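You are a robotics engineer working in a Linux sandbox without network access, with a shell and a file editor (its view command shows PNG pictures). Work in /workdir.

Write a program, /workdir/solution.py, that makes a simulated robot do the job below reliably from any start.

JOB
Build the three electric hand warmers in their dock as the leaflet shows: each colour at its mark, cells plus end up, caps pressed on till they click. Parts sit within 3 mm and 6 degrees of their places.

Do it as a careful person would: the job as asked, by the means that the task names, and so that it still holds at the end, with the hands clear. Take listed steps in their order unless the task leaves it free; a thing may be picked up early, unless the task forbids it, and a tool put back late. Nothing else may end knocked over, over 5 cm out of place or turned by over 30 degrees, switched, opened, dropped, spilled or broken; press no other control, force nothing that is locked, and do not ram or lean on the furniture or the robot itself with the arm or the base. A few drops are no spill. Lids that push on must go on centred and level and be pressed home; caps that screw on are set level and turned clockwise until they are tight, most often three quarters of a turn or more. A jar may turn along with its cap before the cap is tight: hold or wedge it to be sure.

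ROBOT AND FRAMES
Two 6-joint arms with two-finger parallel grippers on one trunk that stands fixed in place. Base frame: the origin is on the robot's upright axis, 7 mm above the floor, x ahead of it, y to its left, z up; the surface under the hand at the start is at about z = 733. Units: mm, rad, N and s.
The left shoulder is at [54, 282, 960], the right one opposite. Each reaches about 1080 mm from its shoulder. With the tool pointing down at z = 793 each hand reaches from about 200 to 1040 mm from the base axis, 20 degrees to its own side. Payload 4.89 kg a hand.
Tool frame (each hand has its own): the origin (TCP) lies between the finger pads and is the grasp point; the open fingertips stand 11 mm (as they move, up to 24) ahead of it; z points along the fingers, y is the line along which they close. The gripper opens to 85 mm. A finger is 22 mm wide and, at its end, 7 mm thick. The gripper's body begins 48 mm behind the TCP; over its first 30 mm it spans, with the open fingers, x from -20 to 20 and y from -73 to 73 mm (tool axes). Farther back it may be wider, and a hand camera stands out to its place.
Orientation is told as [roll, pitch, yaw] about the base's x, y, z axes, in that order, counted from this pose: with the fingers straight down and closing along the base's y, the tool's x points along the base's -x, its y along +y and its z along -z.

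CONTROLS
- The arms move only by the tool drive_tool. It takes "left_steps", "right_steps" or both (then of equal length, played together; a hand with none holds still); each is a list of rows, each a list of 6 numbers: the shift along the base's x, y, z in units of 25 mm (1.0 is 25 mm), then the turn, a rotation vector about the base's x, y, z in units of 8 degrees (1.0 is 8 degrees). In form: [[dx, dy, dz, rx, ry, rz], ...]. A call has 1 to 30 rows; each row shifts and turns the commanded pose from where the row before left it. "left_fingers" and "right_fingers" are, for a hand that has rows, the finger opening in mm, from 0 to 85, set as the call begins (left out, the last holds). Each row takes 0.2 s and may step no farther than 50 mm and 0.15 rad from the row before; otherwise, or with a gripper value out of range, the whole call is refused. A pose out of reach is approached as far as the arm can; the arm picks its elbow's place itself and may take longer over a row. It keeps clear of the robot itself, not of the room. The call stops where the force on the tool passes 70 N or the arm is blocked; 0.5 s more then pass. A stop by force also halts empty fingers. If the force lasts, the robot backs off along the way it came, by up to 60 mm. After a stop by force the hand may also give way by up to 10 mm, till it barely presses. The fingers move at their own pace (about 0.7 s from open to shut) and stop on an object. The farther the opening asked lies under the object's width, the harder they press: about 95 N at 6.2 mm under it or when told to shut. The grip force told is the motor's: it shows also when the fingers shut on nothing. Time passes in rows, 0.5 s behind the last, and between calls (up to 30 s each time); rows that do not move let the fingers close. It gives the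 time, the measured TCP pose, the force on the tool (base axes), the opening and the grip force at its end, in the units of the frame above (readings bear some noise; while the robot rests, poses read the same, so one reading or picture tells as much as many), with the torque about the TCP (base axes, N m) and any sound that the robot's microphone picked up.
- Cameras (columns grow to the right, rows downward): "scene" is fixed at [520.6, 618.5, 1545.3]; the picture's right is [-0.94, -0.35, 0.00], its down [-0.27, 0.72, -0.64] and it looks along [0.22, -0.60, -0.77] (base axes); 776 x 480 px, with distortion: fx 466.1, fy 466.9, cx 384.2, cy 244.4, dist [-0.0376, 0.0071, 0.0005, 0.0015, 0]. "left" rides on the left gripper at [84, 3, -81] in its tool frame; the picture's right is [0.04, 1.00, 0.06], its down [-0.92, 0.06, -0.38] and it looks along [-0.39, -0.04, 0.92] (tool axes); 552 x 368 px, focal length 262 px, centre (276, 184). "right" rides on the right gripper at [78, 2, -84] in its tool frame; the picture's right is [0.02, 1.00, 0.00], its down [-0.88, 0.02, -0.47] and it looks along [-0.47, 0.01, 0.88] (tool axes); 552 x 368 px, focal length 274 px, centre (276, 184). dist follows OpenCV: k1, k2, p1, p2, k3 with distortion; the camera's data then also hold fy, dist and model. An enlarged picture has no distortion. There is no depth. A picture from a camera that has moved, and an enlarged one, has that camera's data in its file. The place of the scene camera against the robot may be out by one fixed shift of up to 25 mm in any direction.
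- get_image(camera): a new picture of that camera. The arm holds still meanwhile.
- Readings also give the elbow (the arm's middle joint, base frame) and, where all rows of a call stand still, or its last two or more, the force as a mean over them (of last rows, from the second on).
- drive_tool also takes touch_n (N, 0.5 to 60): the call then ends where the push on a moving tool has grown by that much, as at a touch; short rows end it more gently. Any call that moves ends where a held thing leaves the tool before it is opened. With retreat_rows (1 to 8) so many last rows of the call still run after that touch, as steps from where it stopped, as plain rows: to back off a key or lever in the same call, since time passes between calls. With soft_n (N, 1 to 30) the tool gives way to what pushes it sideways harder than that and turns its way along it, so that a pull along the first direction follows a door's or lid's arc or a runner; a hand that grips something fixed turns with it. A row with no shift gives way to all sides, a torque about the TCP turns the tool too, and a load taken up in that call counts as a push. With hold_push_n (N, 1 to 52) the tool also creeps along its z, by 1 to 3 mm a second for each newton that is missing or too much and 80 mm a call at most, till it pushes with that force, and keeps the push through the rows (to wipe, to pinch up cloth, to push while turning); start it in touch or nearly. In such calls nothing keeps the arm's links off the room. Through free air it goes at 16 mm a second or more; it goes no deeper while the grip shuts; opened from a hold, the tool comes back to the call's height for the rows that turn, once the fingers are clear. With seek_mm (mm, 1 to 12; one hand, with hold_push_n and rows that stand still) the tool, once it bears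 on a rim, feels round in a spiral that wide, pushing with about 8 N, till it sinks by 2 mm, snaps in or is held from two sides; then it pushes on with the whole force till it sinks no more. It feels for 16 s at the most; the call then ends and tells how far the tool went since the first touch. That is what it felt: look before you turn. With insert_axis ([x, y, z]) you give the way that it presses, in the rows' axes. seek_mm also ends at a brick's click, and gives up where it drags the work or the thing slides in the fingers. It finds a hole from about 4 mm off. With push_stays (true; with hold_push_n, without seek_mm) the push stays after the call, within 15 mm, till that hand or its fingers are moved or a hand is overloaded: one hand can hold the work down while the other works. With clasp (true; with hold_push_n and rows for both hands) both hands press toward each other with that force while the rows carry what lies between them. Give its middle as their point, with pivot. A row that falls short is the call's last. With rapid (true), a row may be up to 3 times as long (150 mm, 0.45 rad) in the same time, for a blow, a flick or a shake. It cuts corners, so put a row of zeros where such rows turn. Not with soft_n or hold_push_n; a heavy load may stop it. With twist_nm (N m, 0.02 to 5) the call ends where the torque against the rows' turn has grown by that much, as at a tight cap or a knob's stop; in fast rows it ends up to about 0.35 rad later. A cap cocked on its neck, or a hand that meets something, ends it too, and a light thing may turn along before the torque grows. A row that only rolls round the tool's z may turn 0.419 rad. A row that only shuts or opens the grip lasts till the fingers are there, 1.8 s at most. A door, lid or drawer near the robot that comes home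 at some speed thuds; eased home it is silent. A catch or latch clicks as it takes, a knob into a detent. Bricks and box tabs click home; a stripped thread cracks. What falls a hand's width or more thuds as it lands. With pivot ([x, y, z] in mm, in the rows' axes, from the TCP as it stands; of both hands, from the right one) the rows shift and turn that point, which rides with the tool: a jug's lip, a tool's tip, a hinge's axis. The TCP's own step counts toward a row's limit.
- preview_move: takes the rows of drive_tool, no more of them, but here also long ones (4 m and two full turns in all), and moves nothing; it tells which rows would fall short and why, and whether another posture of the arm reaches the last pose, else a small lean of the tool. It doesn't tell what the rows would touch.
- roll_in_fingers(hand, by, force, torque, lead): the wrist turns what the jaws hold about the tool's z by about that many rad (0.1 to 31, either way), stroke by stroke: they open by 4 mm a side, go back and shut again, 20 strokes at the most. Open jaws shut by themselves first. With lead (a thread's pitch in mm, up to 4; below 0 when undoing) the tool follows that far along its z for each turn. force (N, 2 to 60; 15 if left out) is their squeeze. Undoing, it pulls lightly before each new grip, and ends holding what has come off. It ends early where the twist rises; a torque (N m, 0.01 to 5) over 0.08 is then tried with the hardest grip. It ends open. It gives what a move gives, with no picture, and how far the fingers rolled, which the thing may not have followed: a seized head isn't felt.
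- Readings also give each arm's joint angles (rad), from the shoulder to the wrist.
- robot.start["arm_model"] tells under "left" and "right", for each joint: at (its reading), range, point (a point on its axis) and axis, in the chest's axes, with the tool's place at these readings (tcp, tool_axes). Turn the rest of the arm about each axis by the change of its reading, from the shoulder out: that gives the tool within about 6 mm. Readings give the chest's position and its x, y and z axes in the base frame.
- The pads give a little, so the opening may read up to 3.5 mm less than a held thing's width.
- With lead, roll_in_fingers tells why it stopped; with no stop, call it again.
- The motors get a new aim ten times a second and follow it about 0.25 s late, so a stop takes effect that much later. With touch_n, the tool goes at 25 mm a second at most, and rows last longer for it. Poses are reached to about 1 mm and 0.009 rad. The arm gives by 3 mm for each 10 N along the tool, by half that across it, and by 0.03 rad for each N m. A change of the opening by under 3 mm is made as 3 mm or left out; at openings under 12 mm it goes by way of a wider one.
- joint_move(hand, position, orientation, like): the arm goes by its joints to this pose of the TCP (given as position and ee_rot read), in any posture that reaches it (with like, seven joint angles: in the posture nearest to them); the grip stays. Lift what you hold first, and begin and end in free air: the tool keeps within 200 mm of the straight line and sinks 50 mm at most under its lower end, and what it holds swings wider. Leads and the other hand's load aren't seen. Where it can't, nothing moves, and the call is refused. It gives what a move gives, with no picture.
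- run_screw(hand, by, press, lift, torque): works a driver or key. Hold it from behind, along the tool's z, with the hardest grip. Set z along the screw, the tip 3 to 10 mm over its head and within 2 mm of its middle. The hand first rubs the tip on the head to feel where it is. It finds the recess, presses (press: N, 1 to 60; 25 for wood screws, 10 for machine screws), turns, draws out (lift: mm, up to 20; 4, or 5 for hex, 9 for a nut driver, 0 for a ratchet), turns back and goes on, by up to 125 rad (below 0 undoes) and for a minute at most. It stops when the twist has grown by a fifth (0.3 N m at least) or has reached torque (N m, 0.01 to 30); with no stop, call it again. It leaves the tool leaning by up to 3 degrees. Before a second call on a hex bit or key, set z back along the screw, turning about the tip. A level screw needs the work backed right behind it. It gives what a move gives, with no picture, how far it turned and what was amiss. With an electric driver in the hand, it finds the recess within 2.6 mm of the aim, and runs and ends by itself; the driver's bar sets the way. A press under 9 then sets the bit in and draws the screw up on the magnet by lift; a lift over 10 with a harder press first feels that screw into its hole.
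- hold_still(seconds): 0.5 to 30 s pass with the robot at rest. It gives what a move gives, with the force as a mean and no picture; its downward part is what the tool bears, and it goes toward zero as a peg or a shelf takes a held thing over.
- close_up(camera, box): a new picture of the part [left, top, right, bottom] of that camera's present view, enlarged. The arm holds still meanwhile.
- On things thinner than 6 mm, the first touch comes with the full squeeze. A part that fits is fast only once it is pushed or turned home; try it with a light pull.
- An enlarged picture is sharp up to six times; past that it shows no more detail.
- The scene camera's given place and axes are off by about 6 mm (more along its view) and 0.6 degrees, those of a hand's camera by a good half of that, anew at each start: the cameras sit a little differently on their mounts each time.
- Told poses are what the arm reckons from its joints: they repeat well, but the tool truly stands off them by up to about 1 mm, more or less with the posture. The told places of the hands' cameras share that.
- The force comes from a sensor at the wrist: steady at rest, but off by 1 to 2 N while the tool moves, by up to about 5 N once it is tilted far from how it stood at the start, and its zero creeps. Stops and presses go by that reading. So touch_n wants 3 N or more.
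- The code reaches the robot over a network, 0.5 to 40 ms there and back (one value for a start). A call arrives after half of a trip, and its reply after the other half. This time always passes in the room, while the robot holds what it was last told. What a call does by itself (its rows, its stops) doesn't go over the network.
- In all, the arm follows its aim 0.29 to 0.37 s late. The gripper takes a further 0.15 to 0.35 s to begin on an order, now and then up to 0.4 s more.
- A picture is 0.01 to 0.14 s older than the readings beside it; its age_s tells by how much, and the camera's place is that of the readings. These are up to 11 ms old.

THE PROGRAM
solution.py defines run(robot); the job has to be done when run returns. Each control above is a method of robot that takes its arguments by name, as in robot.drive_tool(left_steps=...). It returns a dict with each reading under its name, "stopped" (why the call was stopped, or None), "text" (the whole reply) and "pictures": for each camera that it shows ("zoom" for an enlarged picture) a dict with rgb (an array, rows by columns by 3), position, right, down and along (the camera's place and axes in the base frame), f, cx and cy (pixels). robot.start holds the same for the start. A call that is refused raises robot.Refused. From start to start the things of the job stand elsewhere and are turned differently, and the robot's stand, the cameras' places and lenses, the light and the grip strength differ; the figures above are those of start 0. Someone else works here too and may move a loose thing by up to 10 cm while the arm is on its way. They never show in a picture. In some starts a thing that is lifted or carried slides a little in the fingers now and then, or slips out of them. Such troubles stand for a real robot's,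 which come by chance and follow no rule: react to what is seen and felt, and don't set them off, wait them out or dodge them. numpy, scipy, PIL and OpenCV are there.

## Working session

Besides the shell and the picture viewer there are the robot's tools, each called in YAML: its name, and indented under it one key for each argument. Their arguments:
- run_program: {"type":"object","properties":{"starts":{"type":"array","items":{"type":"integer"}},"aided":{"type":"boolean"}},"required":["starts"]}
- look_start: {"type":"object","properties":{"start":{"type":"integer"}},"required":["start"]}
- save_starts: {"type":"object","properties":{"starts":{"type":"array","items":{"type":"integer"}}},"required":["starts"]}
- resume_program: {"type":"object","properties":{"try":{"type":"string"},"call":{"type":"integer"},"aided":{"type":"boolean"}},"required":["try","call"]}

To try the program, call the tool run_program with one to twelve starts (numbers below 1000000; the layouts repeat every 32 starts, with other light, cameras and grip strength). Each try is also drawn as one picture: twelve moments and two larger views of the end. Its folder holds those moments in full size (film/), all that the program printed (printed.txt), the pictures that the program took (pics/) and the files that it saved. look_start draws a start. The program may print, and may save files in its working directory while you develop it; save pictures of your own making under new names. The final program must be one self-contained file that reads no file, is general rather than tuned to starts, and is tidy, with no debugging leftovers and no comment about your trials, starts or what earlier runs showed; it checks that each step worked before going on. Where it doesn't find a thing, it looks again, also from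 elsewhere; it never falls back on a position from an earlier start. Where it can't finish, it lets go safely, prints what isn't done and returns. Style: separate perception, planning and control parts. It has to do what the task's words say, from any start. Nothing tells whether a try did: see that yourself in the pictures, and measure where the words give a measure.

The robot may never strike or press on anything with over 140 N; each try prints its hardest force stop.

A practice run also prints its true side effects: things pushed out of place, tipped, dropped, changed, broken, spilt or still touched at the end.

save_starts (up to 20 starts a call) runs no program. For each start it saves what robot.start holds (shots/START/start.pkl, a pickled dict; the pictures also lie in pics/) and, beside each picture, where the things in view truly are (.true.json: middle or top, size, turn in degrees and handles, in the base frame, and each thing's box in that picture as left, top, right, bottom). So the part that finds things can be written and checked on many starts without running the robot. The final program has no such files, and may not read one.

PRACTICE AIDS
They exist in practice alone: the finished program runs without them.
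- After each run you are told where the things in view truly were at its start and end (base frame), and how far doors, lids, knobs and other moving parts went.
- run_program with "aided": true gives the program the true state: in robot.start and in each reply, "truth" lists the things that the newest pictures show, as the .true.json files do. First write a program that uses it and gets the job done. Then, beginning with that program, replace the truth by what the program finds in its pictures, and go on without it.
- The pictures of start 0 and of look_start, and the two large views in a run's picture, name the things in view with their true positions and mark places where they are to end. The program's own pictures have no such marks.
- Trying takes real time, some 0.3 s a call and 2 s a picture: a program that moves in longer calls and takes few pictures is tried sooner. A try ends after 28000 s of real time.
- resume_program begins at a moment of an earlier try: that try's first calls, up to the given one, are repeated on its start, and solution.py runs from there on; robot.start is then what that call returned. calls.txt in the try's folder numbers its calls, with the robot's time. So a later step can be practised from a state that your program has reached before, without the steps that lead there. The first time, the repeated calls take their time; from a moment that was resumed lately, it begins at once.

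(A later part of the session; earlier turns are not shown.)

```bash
        return View(self.robot.get_image(camera=self.side)["pictures"][self.side], self.camera, self.opening)

    def look_at(self, point, radius):
        """An enlarged view of a ball of this radius round the point."""
        x, y, depth = apply(inverse(self.pose @ self.camera.mount), point)
        frame = self.camera.frame
        half = frame / 2 * np.clip(2 * radius * self.camera.focal / depth / frame[1], 1 / 6, 1)
        middle = np.clip(self.camera.centre + self.camera.focal * np.array([x, y]) / depth, half, frame - half)
        box = np.rint([*(middle - half), *(middle + half)]).astype(int).tolist()
        return View(self.robot.close_up(camera=self.side, box=box)["pictures"]["zoom"], self.camera, self.opening)
E
cat > src/9_job.py <<'E'


# ======================================================================================
# The job
# ======================================================================================

class Job:
    MOST_SETBACKS = 12
    MOST_PRESS = 62.0

    def __init__(self, robot):
        self.robot = robot
        self.arms = {side: Arm(robot, side) for side in SIDES}
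        self.bench = self.planner = None
        self.load = None  # the part in the hand, with its pose in the tool frame

    # ---- getting about ----

    def travel(self, arm, goal, fingers=None):
        """Brings the arm to a pose in free air, with the other arm out of the way."""
        for other in self.arms.values():
            if other is not arm:
                self.park(other)
        self.cross(arm, goal, fingers)

    def park(self, arm):
        if np.linalg.norm((arm.pose - parking_pose(arm.side))[:3, 3]) > 10:
            self.cross(arm, parking_pose(arm.side))

    def cross(self, arm, goal, fingers=None):
        poses = [goal]
        if self.bench:
            load = apply(self.load.pose, box_surface(self.load.shape.low, self.load.shape.high, 10)) if self.load else np.zeros((0, 3))
            poses = Terrain(self.bench).path(arm.side, arm.aim, goal, max(arm.opening, fingers or 0), load)
        if not arm.follow(poses, fingers=fingers):
            raise Setback(f"the {arm.side} arm was stopped on its way")

    # ---- looking ----

    def locate_trays(self):
        for arm in self.arms.values():
            self.park(arm)
        picture = self.robot.get_image(camera="scene")["pictures"]["scene"]
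        views = [View(picture, Camera(picture, np.eye(4)))]
        for x, y in ((560, 280), (680, 120), (680, 440)):
            for side, arm in self.arms.items():
                self.travel(arm, shift(x, y * SIDES[side], 1120) @ turn(y=-10) @ FINGERS_DOWN)
                views.append(arm.look())
            trays = find_trays(views, WORK_LEVEL + TRAY_RIM)
            if len(trays) >= 2:
                return trays
        raise Setback("the trays are not to be seen")

    def survey(self):
        """Looks the whole workplace over and brings the bench up to date."""
        trays = self.bench.trays if self.bench and len(self.bench.trays) >= 2 else self.locate_trays()
        overview = []
        for side, arm in reversed(self.arms.items()):
            for pose in survey_poses(side, trays):
                self.travel(arm, pose, FULL_OPENING)
                overview.append(arm.look())
        self.locate_dock(overview)
        candidates = self.bench.find_candidates(overview)
        close_views = self.inspect([part.middle for part in self.bench.shortlist(candidates, 0.36, spare=1)])
        self.bench.take_stock(candidates, overview, close_views)

    def locate_dock(self, overview):
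        if self.bench and self.bench.follow_dock(best_views(overview, self.bench.dock[:3, 3]), [3, 3, 0.3, 0, 0, 1]):
            return
        found = find_dock(overview)
        if found is None:
            raise Setback("the dock is not to be seen")
        dock, scale = calibrate(overview, *found)
        if self.bench:
            self.bench.dock = dock
        else:
            self.bench = Bench(overview, dock, scale)
            self.planner = Planner(self.bench)

    def inspect(self, places):
        """Enlarged views of all the places, each from several sides."""
        places, views = np.array(sorted(places, key=lambda place: -place[1])), []
        while len(places):
            group = np.linalg.norm(places - places[0], axis=1) < 300
            side, poses = inspection_poses((places[group].min(0) + places[group].max(0)) / 2)
            for pose in poses:
                self.travel(self.arms[side], pose, FULL_OPENING)
                left = places[group]
                while len(left):
                    near = np.linalg.norm(left - left[0], axis=1) < 75
                    views.append(self.arms[side].look_at((left[near].min(0) + left[near].max(0)) / 2, 75))
                    left = left[~near]
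            places = places[~group]
        return views

    # ---- taking and placing ----

    def take(self, arm, move):
        """Looks at the part from close above, and takes hold of it."""
        part, tool = move.part, move.part.pose @ move.grasp
        tips = apply(tool, pad_shape(move.width).corners)[:, 2].min()
        rise = np.vstack(part.solids)[:, 2].max() - tips
        way = unit(UP - tool[:3, 1] * tool[2, 1])
        self.travel(arm, shift(*way * (rise + 25)) @ tool, move.width + FINGER_GAP)
        view = arm.look_at(part.middle, 48)
        seen = refit(part, [view], [2, 2, 0.7, 1, 1, 3], self.bench.blockers(but=part))
        if seen.merit < 0.5 or np.linalg.norm(seen.middle - part.middle) > 5:
            raise Setback(f"the {part} is no longer where it was")
        tool = seen.pose @ move.grasp
        arm.follow([shift(*way * (rise + 6)) @ tool], pace=12.0)
        if not arm.feel_to(tool, 6) and np.linalg.norm((arm.pose - tool)[:3, 3]) > 2:
            raise Setback(f"the fingers met something on their way to the {part}")
        hold = inverse(arm.pose) @ seen.pose
        arm.set_fingers(move.width - arm.SQUEEZE)
        if not arm.holding or abs(arm.opening - move.width) > 3.5:
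            arm.set_fingers(max(arm.opening, move.width) + FINGER_GAP)
            raise Setback(f"the fingers did not get the {part}")
        self.bench.loose.remove(part)
        slip = apply(hold @ move.grasp, [0, 0, fingertip(move.width)]) - [0, 0, fingertip(move.width)]
        self.load = replace(part, pose=shift(slip[0], 0, slip[2]) @ inverse(move.grasp))

    def check_hold(self, arm, view):
        """Measures how the part sits between the fingers, where it may have slid or swung."""
        if not arm.holding:
            raise Setback(f"the {self.load} slipped out of the fingers")
        held = replace(self.load, pose=view.tool @ self.load.pose)
        pinch = view.tool @ shift(z=fingertip(arm.opening) - 6)
        seen = refit(held, [view], [1, 0.3, 1, 0.3, 1.5, 0.3], frame=pinch, reaches=(4, 2, 1))
        if seen.merit < 0.8:
            slid = refit(held, [view], [5, 0.3, 6, 0.3, 10, 0.3], frame=pinch, reaches=(16, 8, 4, 2, 1))
            seen = slid if slid.merit > seen.merit + 0.05 else seen
        if seen.merit < 0.4:
            raise Setback(f"the {self.load} does not sit in the fingers as it should")
        self.load.pose = inverse(view.tool) @ seen.pose

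    def bring(self, arm, goal, height):
        """Carries the part to some height above the goal; gives the goal's turn that it is lined up with."""
        spin = self.planner.setting_down(arm.side, self.load, self.load.pose, goal, arm.opening)
        if spin is None:
            raise Setback(f"the {self.load} cannot be set down as it is held")
        self.travel(arm, shift(z=height) @ goal @ spin @ inverse(self.load.pose))
        return spin

    def let_go(self, arm):
        top = np.vstack(replace(self.load, pose=arm.pose @ self.load.pose).solids)[:, 2].max()
        arm.set_fingers(arm.opening + FINGER_GAP)
        self.load = None
        arm.rise(top + 25 - apply(arm.pose, pad_shape(arm.opening).corners)[:, 2].min())

    def set_down(self, arm, spot):
        """Stands the part on the table."""
        spot = spot @ self.bring(arm, spot, 20)
        self.check_hold(arm, arm.look_at(apply(arm.pose, self.load.middle), 45))
        tool = spot @ inverse(self.load.pose)
        arm.follow([shift(z=6) @ tool], pace=10.0)
        arm.feel_to(shift(z=-1) @ tool, 4)
        part = replace(self.load, pose=spot)
        self.let_go(arm)
        part = refit(part, [arm.look_at(part.middle, 48)], [2, 2, 0.7, 0.5, 0.5, 3])
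        if part.merit < 0.5:
            raise Setback(f"the {part} did not stay where it was set down")
        self.bench.loose.append(part)

    def insert(self, arm, seat):
        """Lines the part up with its seat by sight and lowers it in by feel."""
        bench, entry = self.bench, ENTRY[seat.kind] * self.bench.scale
        spin = self.bring(arm, self.planner.release_pose(seat), entry + 16 - SLACK.get(seat.kind, 0))
        for x, y in ((0, 0), (0, 0), (1.5, 0), (-1.5, 0), (0, 1.5), (0, -1.5)):
            view = arm.look_at(apply(arm.pose, self.load.middle), 55)
            self.check_hold(arm, view)
            held = replace(self.load, pose=view.tool @ self.load.pose)
            if not bench.follow_dock([view], [2, 2, 0.3, 0, 0, 0.5], held):
                raise Setback("the dock is no longer where it was")
            home = bench.part_at(seat).pose @ shift(x, y) @ spin @ inverse(self.load.pose)
            arm.follow([shift(z=entry + 5) @ home], pace=10.0)
            room = -Terrain(bench).intrusion(apply(home, hand_points(round(arm.opening))), 0)
            lowest = max(-1.0, 1.0 - room)
            arm.feel_to(shift(z=lowest) @ home, 7)
            if not arm.holding:
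                raise Setback(f"the {self.load} slipped out of the fingers")
            if arm.pose[2, 3] - home[2, 3] < max(min(entry - 5, 12), lowest + 2):
                return self.let_go(arm)
            arm.follow([placed(arm.aim, np.r_[arm.aim[:2, 3], home[2, 3] + entry + 16])], pace=10.0)
        raise Setback(f"the {self.load} does not go into its place")

    def standing_proud(self, arm, seat):
        """How far above its seat the part is seen to sit; None if it is not seen there."""
        part = self.bench.part_at(seat)
        top = apply(part.pose, [0, 0, part.shape.high[2]])
        around = [self.bench.part_at(other).box for other in self.bench.seats
                  if other.filled and (other.warmer != seat.warmer or seat.kind == "cell")]
        seen = refit(part, [arm.look_at(top - 8 * UP, 42)], [0.7, 0.7, 3, 1, 1, 1], self.bench.blockers()[:1] + around)
        offset = seen.middle - part.middle
        if seen.merit < 0.5 or np.linalg.norm(offset[:2]) > 3 or angle_between(seen.pose[:3, 2], UP) > 6:
            return None
        return offset[2]

    def press(self, seat, proud, force):
        """Presses on the middle of a part's top with the fingertips, until it snaps or the force is reached."""
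        part = self.bench.part_at(seat)
        opening = {"shell": part.shape.size[1] - 9, "cap": 12.0}.get(seat.kind, 0.0)
        yaws = heading(part.pose[:3, 0]) + np.arange(0, 360, 180 if seat.kind == "shell" else 15)
        plan = self.planner.pressing(apply(part.pose, [0, 0, part.shape.high[2] + proud]), opening, yaws)
        if plan is None:
            raise Setback(f"the {seat} cannot be reached from above")
        arm, tool = self.arms[plan[0]], plan[1]
        self.travel(arm, shift(z=18) @ tool, opening)
        arm.follow([shift(z=5) @ tool], pace=10.0)
        snaps, unloaded = arm.snaps, arm.force[2]
        arm.feel_to(shift(z=-8) @ tool, 5)
        for _ in range(20):
            if arm.snaps > snaps or arm.force[2] - unloaded > force - 3:
                break
            arm.rise(-np.clip((force - arm.force[2] + unloaded) / 3, 1, 3.5), pace=2.0)
        arm.follow([shift(z=(arm.force[2] - unloaded) / 2 + 25) @ arm.aim], pace=12.0)
        return arm

    def finish_seat(self, arm, seat, snaps):
        """Sees that the part is home, pressing it where it is not; a cap also has to be heard to click."""
        for _ in range(3):
            proud = self.standing_proud(arm, seat)
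            if proud is None:
                raise Setback(f"the {seat} is not in its place")
            clicked = sum(arm.snaps for arm in self.arms.values()) > snaps
            seat.filled = True
            if proud < 1.8 and (clicked or seat.kind != "cap"):
                return
            arm = self.press(seat, proud, self.MOST_PRESS if seat.kind == "cap" else 25)
            seat.filled = False
        raise Setback(f"the {seat} does not go home")

    def advance(self, kind):
        move = self.planner.next_move(kind)
        if move is None:
            raise Setback(f"no {kind} is to be found where it can be taken")
        arm = self.arms[move.side]
        self.take(arm, move)
        if move.seat is None:
            self.set_down(arm, move.spot)
        else:
            snaps = sum(arm.snaps for arm in self.arms.values())
            self.insert(arm, move.seat)
            self.finish_seat(arm, move.seat, snaps)

    # ---- the whole ----

    def withdraw(self):
        """Puts down what is still held and takes both hands away."""
        for arm in self.arms.values():
            if self.load and not any(arm.holding for arm in self.arms.values()):
                self.load = None
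            self.park(arm)

    def build(self):
        for _ in range(self.MOST_SETBACKS):
            try:
                self.survey()
                for kind in STEPS:
                    while self.bench.open_seats(kind):
                        self.advance(kind)
                return self.withdraw()
            except Setback as setback:
                print(f"Setback: {setback}.")
                self.withdraw()


def run(robot):
    job = Job(robot)
    job.build()
    left = [str(seat) for seat in job.bench.seats if not seat.filled] if job.bench else ["everything"]
    print("Not done: " + ", ".join(left) + "." if left else "All three warmers are built.")
E
python3 - <<'E'
p='/workdir/src/6_bench.py'; s=open(p).read()
s=s.replace('''    def follow_dock(self, views, freedom):''','''    def follow_dock(self, views, freedom, *held):''').replace('''        blockers = [part.box for part in self.loose + self.seated()]
        pose''','''        blockers = [part.box for part in (*self.loose, *self.seated(), *held)]
        pose''')
open(p,'w').write(s)
E
cat > dev.py <<'E'


# ---- development harness ----
import pickle as _pk, time as _tm, traceback as _tb
np.set_printoptions(precision=1, suppress=True, linewidth=200)
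_LOG = []; _REC = []; _CLK = [0]
def _log(*a): _LOG.append('%6.1f ' % _CLK[0] + ' '.join(str(x) for x in a))
def _rest(p):
    z = p.pose[2]; return 'U' if z[2] > .7 else 'D' if z[2] < -.7 else 'B' if abs(z[1]) > .7 else 'N'
def _ps(p): return '%s%s m%.2f %s y%d t%d' % (p, _rest(p), p.merit, p.middle, heading(p.pose[:3, 0]), angle_between(p.pose[:3, 2], UP))
class _Rob:
    def __init__(s, r): s.r = r; s.start = r.start; s.Refused = r.Refused; _REC.append(('start', {}, r.start))
    def __getattr__(s, n):
        def call(**k):
            r = getattr(s.r, n)(**k); _REC.append((n, k, r)); _CLK[0] = r.get('clock', _CLK[0])
            if n == 'drive_tool':
                side = 'left' if 'left_steps' in k else 'right'
                ex = [l[:130] for l in r['text'].split('\n') if not l.startswith(('left_', 'right_', 'chest', 'clock', 'left joints', 'right joints', 'mean'))]
                if ex or r['stopped'] or np.linalg.norm(r[side + '_contact_force']) > 6:
                    _log('   #%d' % (len(_REC) - 1), side[0], np.array(r[side + '_position']), 'F', np.array(r[side + '_contact_force']), 'op', r[side + '_opening'], r[side + '_finger_force'], ex)
            return r
        return call
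def _wrap(owner, name, after):
    f = getattr(owner, name) if owner else globals()[name]
    def g(*a, **k):
        t = _tm.process_time(); r = f(*a, **k); after(r, _tm.process_time() - t, *a); return r
    if owner: setattr(owner, name, g)
    else: globals()[name] = g
_wrap(None, 'calibrate', lambda r, t, *a: _log('dock', r[0][:3, 3], '%.1f s=%.4f' % (heading(r[0][:3, 0]), r[1])))
_wrap(Bench, 'find_candidates', lambda r, t, b, *a: _log('cands', len(r), 'trays', len(b.trays), 'sockets', len(b.sockets), 'cpu %.1f' % t))
_wrap(Bench, 'take_stock', lambda r, t, b, *a: _log('stock #%d' % (len(_REC) - 1), len(b.loose), 'of', sum(not s.filled for s in b.seats), 'zooms', len(a[2]), 'cpu %.1f' % t, '\n   ' + '\n   '.join(map(_ps, b.loose)), '\n   obst', [(o[:, :2].mean(0).astype(int).tolist(), int(o[0, 2] - b.table), len(o)) for o in b.obstacles if len(o) < 1000]))
_wrap(Planner, 'next_move', lambda m, t, *a: _log('MOVE #%d' % (len(_REC) - 1), m and (_ps(m.part), m.side, 'cost %.1f w %.1f tilt %d' % (m.cost, m.width, angle_between(m.grasp[:3, 2], -UP)), str(m.seat) if m.seat else m.spot[:3, 3]), 'cpu %.1f' % t))
_wrap(None, 'refit', lambda r, t, p, v, *a: len(v) == 1 and a and _log('   fit #%d' % (len(_REC) - 1), p.kind, 'm%.2f' % r.merit, 'd', r.middle - p.middle, as_vector(r.pose @ inverse(p.pose))[3:]))
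_fd = Bench.follow_dock
def _fd2(b, *a):
    d = b.dock; r = _fd(b, *a); _log('   dock', r, (b.dock - d)[:3, 3], '%.2f' % (heading(b.dock[:3, 0]) - heading(d[:3, 0]))); return r
Bench.follow_dock = _fd2
_run = run
_print = print
def print(*a): _log(*a); _print('%.0f' % _CLK[0], *a)
def run(robot):
    try: _run(_Rob(robot))
    except Exception: print(_tb.format_exc()[-900:])
    _print('calls', len(_REC), 'pics', sum(n != 'drive_tool' for n, _, _ in _REC))
    if not getattr(robot, 'offline', 0) == 1:
        open('log.txt', 'w').write('\n'.join(_LOG) + '\n'); _pk.dump(_REC, open('rec.pkl', 'wb'))
E
cat > tmp/t10.py <<'E'
import sys; sys.path.insert(0,'/workdir')
from dbg import *
for st in [int(a) for a in sys.argv[1:]]:
    V,cams,D,P,s=cal(st); t=time.time(); b=Bench(V,P,s); c=b.find_candidates(V); b.take_stock(c,V,[]); print('start',st,len(b.loose),len(b.sockets),'%.1f'%(time.time()-t),[(o[:, :2].mean(0).astype(int).tolist(), int(o[0, 2] - b.table), len(o)) for o in b.obstacles if len(o)<1000])
    for t_ in truth(st):
        if not any(f.kind==kind_of(t_) and f.colour==(colour_of(t_) or '') and f.upright and np.linalg.norm(f.middle-t_['centre'])<5 for f in b.loose): print('  missed',t_['name'])
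    t=time.time(); pl=Planner(b); print('  grasps',{k:g.tools.shape[:2] for k,g in pl.grasps.items()},'%.1f'%(time.time()-t)) if st==0 else 0
    t=time.time()
    for kind in STEPS:
        o=''
        while b.open_seats(kind):
            m=pl.next_move(kind)
            if m is None: o+=' NONE'; break
            o+=' %s c%.1f w%d t%d%s;'%(m.side[0],m.cost,m.width,angle_between(m.grasp[:3,2],-UP),'' if m.seat else ' STAGE%s'%m.spot[:2,3])
            if m.seat: m.seat.filled=True; b.loose.remove(m.part)
            else: m.part.pose=m.spot
        print('  ',kind,o)
    print('   cpu %.1f'%(time.time()-t))
E
python3 tmp/t10.py 0 1 2 3 6 7 9 10
```

```text
start 0 18 6 12.1 [([477, 464], 265, 520), ([550, -463], 265, 179), ([1095, 468], 265, 638)]
  grasps {'core': (434, 2), 'shell': (464, 2), 'cap': (476, 2), 'cell': (119, 24), 'bridge': (204, 2)} 0.2
   core  l c0.8 w23 t0; l c0.9 w23 t0; l c1.9 w23 t16;
   shell  l c1.3 w28 t0; l c1.6 w28 t8; l c2.2 w48 t8;
   cell  r c0.9 w17 t0; r c1.2 w17 t8; r c1.4 w17 t0; r c2.0 w17 t8; r c3.7 w17 t24; r c4.4 w17 t24;
   bridge  r c2.9 w22 t0; r c5.7 w22 t8; l c6.7 w43 t24;
   cap  l c1.5 w48 t0; l c1.6 w28 t0; l c2.1 w48 t8;
   cpu 6.4
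start 1 18 6 11.5 [([574, -325], 127, 58), ([698, -69], 265, 210)]
   core  l c0.8 w25 t0; l c1.0 w25 t8; l c2.8 w25 t24;
   shell  l c1.3 w30 t0; l c1.4 w30 t8; l c3.3 w30 t24;
   cell  r c1.1 w18 t8; r c1.1 w18 t8; r c1.5 w18 t8; r c2.5 w18 t0; r c3.3 w18 t16; r c3.9 w18 t16;
   bridge  r c3.8 w24 t0; r c5.3 w46 t8; r c6.5 w24 t16;
   cap  l c1.3 w30 t0; l c1.6 w30 t8; r c1.9 w52 t8;
   cpu 7.1
start 2 18 6 13.6 [([971, -548], 265, 572), ([1047, 328], 135, 75), ([1158, 511], 265, 141)]
   core  l c1.0 w25 t0; l c1.1 w25 t0; l c1.2 w47 t8;
   shell  l c1.4 w31 t0; l c1.6 w31 t0; l c1.7 w53 t8;
   cell  r c0.9 w18 t0; r c1.7 w18 t0; r c1.7 w18 t16; r c2.3 w18 t16; r c3.6 w18 t24; r c6.1 w18 t32;
   bridge  r c2.7 w24 t0; r c5.6 w24 t16; r c10.2 w46 t0 STAGE[674.  56.]; l c3.2 w46 t8;
   cap  r c1.3 w31 t0; l c1.6 w53 t8; l c1.6 w53 t8;
   cpu 6.8
start 3 18 6 13.0 [([604, -234], 135, 52), ([1106, 588], 35, 17), ([1167, 478], 265, 278)]
   core  l c0.6 w25 t0; l c1.3 w25 t8; l c3.8 w25 t24;
   shell  l c1.2 w31 t0; l c1.7 w31 t8; l c4.1 w31 t24;
   cell  r c1.1 w18 t8; r c2.1 w18 t16; r c2.3 w18 t8; r c3.2 w18 t16; r c4.1 w18 t24; r c8.1 w18 t40;
   bridge  r c3.5 w24 t8; r c3.8 w46 t16; r c6.8 w46 t24;
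   cap  l c1.2 w31 t0; l c2.0 w31 t8; r c4.1 w53 t24;
   cpu 5.7
start 6 18 6 12.2 [([1142, -546], 265, 47)]
   core  l c0.7 w22 t0; l c1.6 w22 t16; l c3.5 w22 t24;
   shell  l c1.5 w47 t0; r c1.9 w27 t16; l c4.0 w27 t24;
   cell  r c0.9 w16 t0; r c0.9 w16 t0; r c1.1 w16 t8; r c1.5 w16 t0; r c1.5 w16 t0; r c1.7 w16 t8;
   bridge  l c3.0 w21 t0; r c3.3 w41 t8; r c3.5 w41 t0;
   cap  l c1.4 w27 t8; r c1.5 w27 t8; l c4.7 w27 t32;
   cpu 7.6
start 7 17 6 10.7 [([499, -399], 165, 60), ([615, 415], 135, 102), ([678, -10], 265, 268)]
  missed teal heater core
   core  l c2.5 w42 t16; l c4.7 w22 t8 STAGE[582.  92.]; r c0.7 w22 t0; NONE
   shell  l c2.4 w47 t16; l c4.7 w47 t0 STAGE[542. -16.]; r c0.8 w27 t0; l c5.0 w27 t0 STAGE[582.  88.]; r c1.3 w27 t0;
   cell  r c0.9 w16 t0; r c0.9 w16 t0; r c1.4 w16 t8; r c1.5 w16 t0; r c1.5 w16 t0; r c2.7 w16 t16;
   bridge  r c2.9 w21 t0; r c3.6 w41 t0; r c7.7 w21 t16;
   cap  r c2.0 w47 t8; l c3.0 w47 t16; r c3.9 w47 t24;
   cpu 8.1
start 9 16 6 11.2 [([597, -726], 265, 579), ([725, 369], 205, 51), ([1186, 135], 265, 255)]
  missed pink heater core
  missed pink metal shell
  missed teal metal shell
   core  l c2.4 w23 t16; l c4.5 w23 t24; NONE
   shell  l c2.3 w50 t8; NONE
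   cell  r c0.6 w17 t0; r c0.9 w17 t0; r c0.9 w17 t0; r c1.4 w17 t8; r c1.5 w17 t0; r c1.4 w17 t0;
   bridge  r c2.8 w23 t0; r c2.8 w23 t0; r c2.9 w23 t0;
   cap  r c1.2 w29 t0; r c1.2 w29 t0; r c1.5 w29 t8;
   cpu 8.4
start 10 18 6 15.5 [([630, -284], 165, 465)]
   core  r c1.2 w24 t0; r c1.4 w24 t8; r c1.9 w46 t16;
   shell  r c1.3 w30 t0; l c5.0 w30 t0 STAGE[598. -84.]; r c1.3 w30 t0; l c5.0 w30 t0 STAGE[ 650. -128.]; r c1.3 w30 t0;
   cell  r c0.9 w18 t0; r c0.9 w18 t0; r c0.9 w18 t0; r c1.5 w18 t0; r c1.5 w18 t0; r c1.5 w18 t0;
   bridge  r c2.9 w24 t0; r c3.0 w46 t0; r c3.0 w24 t8;
   cap  r c1.3 w30 t0; r c1.6 w52 t0; r c4.2 w30 t24;
   cpu 10.8
```

```bash
cd /workdir && ls -la . src && wc -l src/*.py && cat build.py dev.py
```

```text
.:
total 148
drwxr-xr-x  9 agent agent  4096 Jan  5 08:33 .
drwxr-xr-x 22 root  root   4096 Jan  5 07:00 ..
-rw-r--r--  1 agent agent   280 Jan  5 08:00 build.py
-rw-r--r--  1 agent agent  1598 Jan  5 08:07 dbg.py
-rw-r--r--  1 agent agent  3294 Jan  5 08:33 dev.py
drwxr-xr-x  2 agent agent  4096 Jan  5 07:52 exp
-rw-r--r--  1 agent agent   751 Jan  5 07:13 mont.py
drwxr-xr-x  2 agent agent  4096 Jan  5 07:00 pics
drwxr-xr-x 16 agent agent  4096 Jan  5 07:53 runs
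drwxr-xr-x 14 agent agent  4096 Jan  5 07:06 shots
-rw-r--r--  1 agent agent 79675 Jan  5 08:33 sol.py
-rw-r--r--  1 agent agent  5040 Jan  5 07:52 solution.py
drwxr-xr-x  2 agent agent  4096 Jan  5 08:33 src
drwxr-xr-x  3 agent agent  4096 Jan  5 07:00 start0
drwxr-xr-x  2 agent agent  4096 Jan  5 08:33 tmp
-rw-r--r--  1 agent agent   282 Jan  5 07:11 truthlib.py

src:
total 104
drwxr-xr-x 2 agent agent  4096 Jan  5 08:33 .
drwxr-xr-x 9 agent agent  4096 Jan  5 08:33 ..
-rw-r--r-- 1 agent agent  8548 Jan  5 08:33 1_models.py
-rw-r--r-- 1 agent agent 11527 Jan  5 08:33 2_vision.py
-rw-r--r-- 1 agent agent  4513 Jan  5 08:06 3_dock.py
-rw-r--r-- 1 agent agent  6652 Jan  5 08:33 4_room.py
-rw-r--r-- 1 agent agent  7703 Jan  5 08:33 5_parts.py
-rw-r--r-- 1 agent agent  5875 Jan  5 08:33 6_bench.py
-rw-r--r-- 1 agent agent 17825 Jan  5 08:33 7_plan.py
-rw-r--r-- 1 agent agent  3721 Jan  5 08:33 8_control.py
-rw-r--r-- 1 agent agent 13311 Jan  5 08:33 9_job.py
  227 src/1_models.py
  242 src/2_vision.py
   88 src/3_dock.py
  133 src/4_room.py
  168 src/5_parts.py
  118 src/6_bench.py
  327 src/7_plan.py
   75 src/8_control.py
  271 src/9_job.py
 1649 total
import glob,sys
src=''.join(open(f).read() for f in sorted(glob.glob('/workdir/src/[0-9]*.py')))
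open('/workdir/sol.py','w').write(src)
if len(sys.argv)>1:
    extra=''.join(open(f).read() for f in sys.argv[1:] if f!='final')
    open('/workdir/solution.py','w').write(src+extra)


# ---- development harness ----
import pickle as _pk, time as _tm, traceback as _tb
np.set_printoptions(precision=1, suppress=True, linewidth=200)
_LOG = []; _REC = []; _CLK = [0]
def _log(*a): _LOG.append('%6.1f ' % _CLK[0] + ' '.join(str(x) for x in a))
def _rest(p):
    z = p.pose[2]; return 'U' if z[2] > .7 else 'D' if z[2] < -.7 else 'B' if abs(z[1]) > .7 else 'N'
def _ps(p): return '%s%s m%.2f %s y%d t%d' % (p, _rest(p), p.merit, p.middle, heading(p.pose[:3, 0]), angle_between(p.pose[:3, 2], UP))
class _Rob:
    def __init__(s, r): s.r = r; s.start = r.start; s.Refused = r.Refused; _REC.append(('start', {}, r.start))
    def __getattr__(s, n):
        def call(**k):
            r = getattr(s.r, n)(**k); _REC.append((n, k, r)); _CLK[0] = r.get('clock', _CLK[0])
            if n == 'drive_tool':
                side = 'left' if 'left_steps' in k else 'right'
                ex = [l[:130] for l in r['text'].split('\n') if not l.startswith(('left_', 'right_', 'chest', 'clock', 'left joints', 'right joints', 'mean'))]
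                if ex or r['stopped'] or np.linalg.norm(r[side + '_contact_force']) > 6:
                    _log('   #%d' % (len(_REC) - 1), side[0], np.array(r[side + '_position']), 'F', np.array(r[side + '_contact_force']), 'op', r[side + '_opening'], r[side + '_finger_force'], ex)
            return r
        return call
def _wrap(owner, name, after):
    f = getattr(owner, name) if owner else globals()[name]
    def g(*a, **k):
        t = _tm.process_time(); r = f(*a, **k); after(r, _tm.process_time() - t, *a); return r
    if owner: setattr(owner, name, g)
    else: globals()[name] = g
_wrap(None, 'calibrate', lambda r, t, *a: _log('dock', r[0][:3, 3], '%.1f s=%.4f' % (heading(r[0][:3, 0]), r[1])))
_wrap(Bench, 'find_candidates', lambda r, t, b, *a: _log('cands', len(r), 'trays', len(b.trays), 'sockets', len(b.sockets), 'cpu %.1f' % t))
_wrap(Bench, 'take_stock', lambda r, t, b, *a: _log('stock #%d' % (len(_REC) - 1), len(b.loose), 'of', sum(not s.filled for s in b.seats), 'zooms', len(a[2]), 'cpu %.1f' % t, '\n   ' + '\n   '.join(map(_ps, b.loose)), '\n   obst', [(o[:, :2].mean(0).astype(int).tolist(), int(o[0, 2] - b.table), len(o)) for o in b.obstacles if len(o) < 1000]))
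_wrap(Planner, 'next_move', lambda m, t, *a: _log('MOVE #%d' % (len(_REC) - 1), m and (_ps(m.part), m.side, 'cost %.1f w %.1f tilt %d' % (m.cost, m.width, angle_between(m.grasp[:3, 2], -UP)), str(m.seat) if m.seat else m.spot[:3, 3]), 'cpu %.1f' % t))
_wrap(None, 'refit', lambda r, t, p, v, *a: len(v) == 1 and a and _log('   fit #%d' % (len(_REC) - 1), p.kind, 'm%.2f' % r.merit, 'd', r.middle - p.middle, as_vector(r.pose @ inverse(p.pose))[3:]))
_fd = Bench.follow_dock
def _fd2(b, *a):
    d = b.dock; r = _fd(b, *a); _log('   dock', r, (b.dock - d)[:3, 3], '%.2f' % (heading(b.dock[:3, 0]) - heading(d[:3, 0]))); return r
Bench.follow_dock = _fd2
_run = run
_print = print
def print(*a): _log(*a); _print('%.0f' % _CLK[0], *a)
def run(robot):
    try: _run(_Rob(robot))
    except Exception: print(_tb.format_exc()[-900:])
    _print('calls', len(_REC), 'pics', sum(n != 'drive_tool' for n, _, _ in _REC))
    if not getattr(robot, 'offline', 0) == 1:
        open('log.txt', 'w').write('\n'.join(_LOG) + '\n'); _pk.dump(_REC, open('rec.pkl', 'wb'))
```

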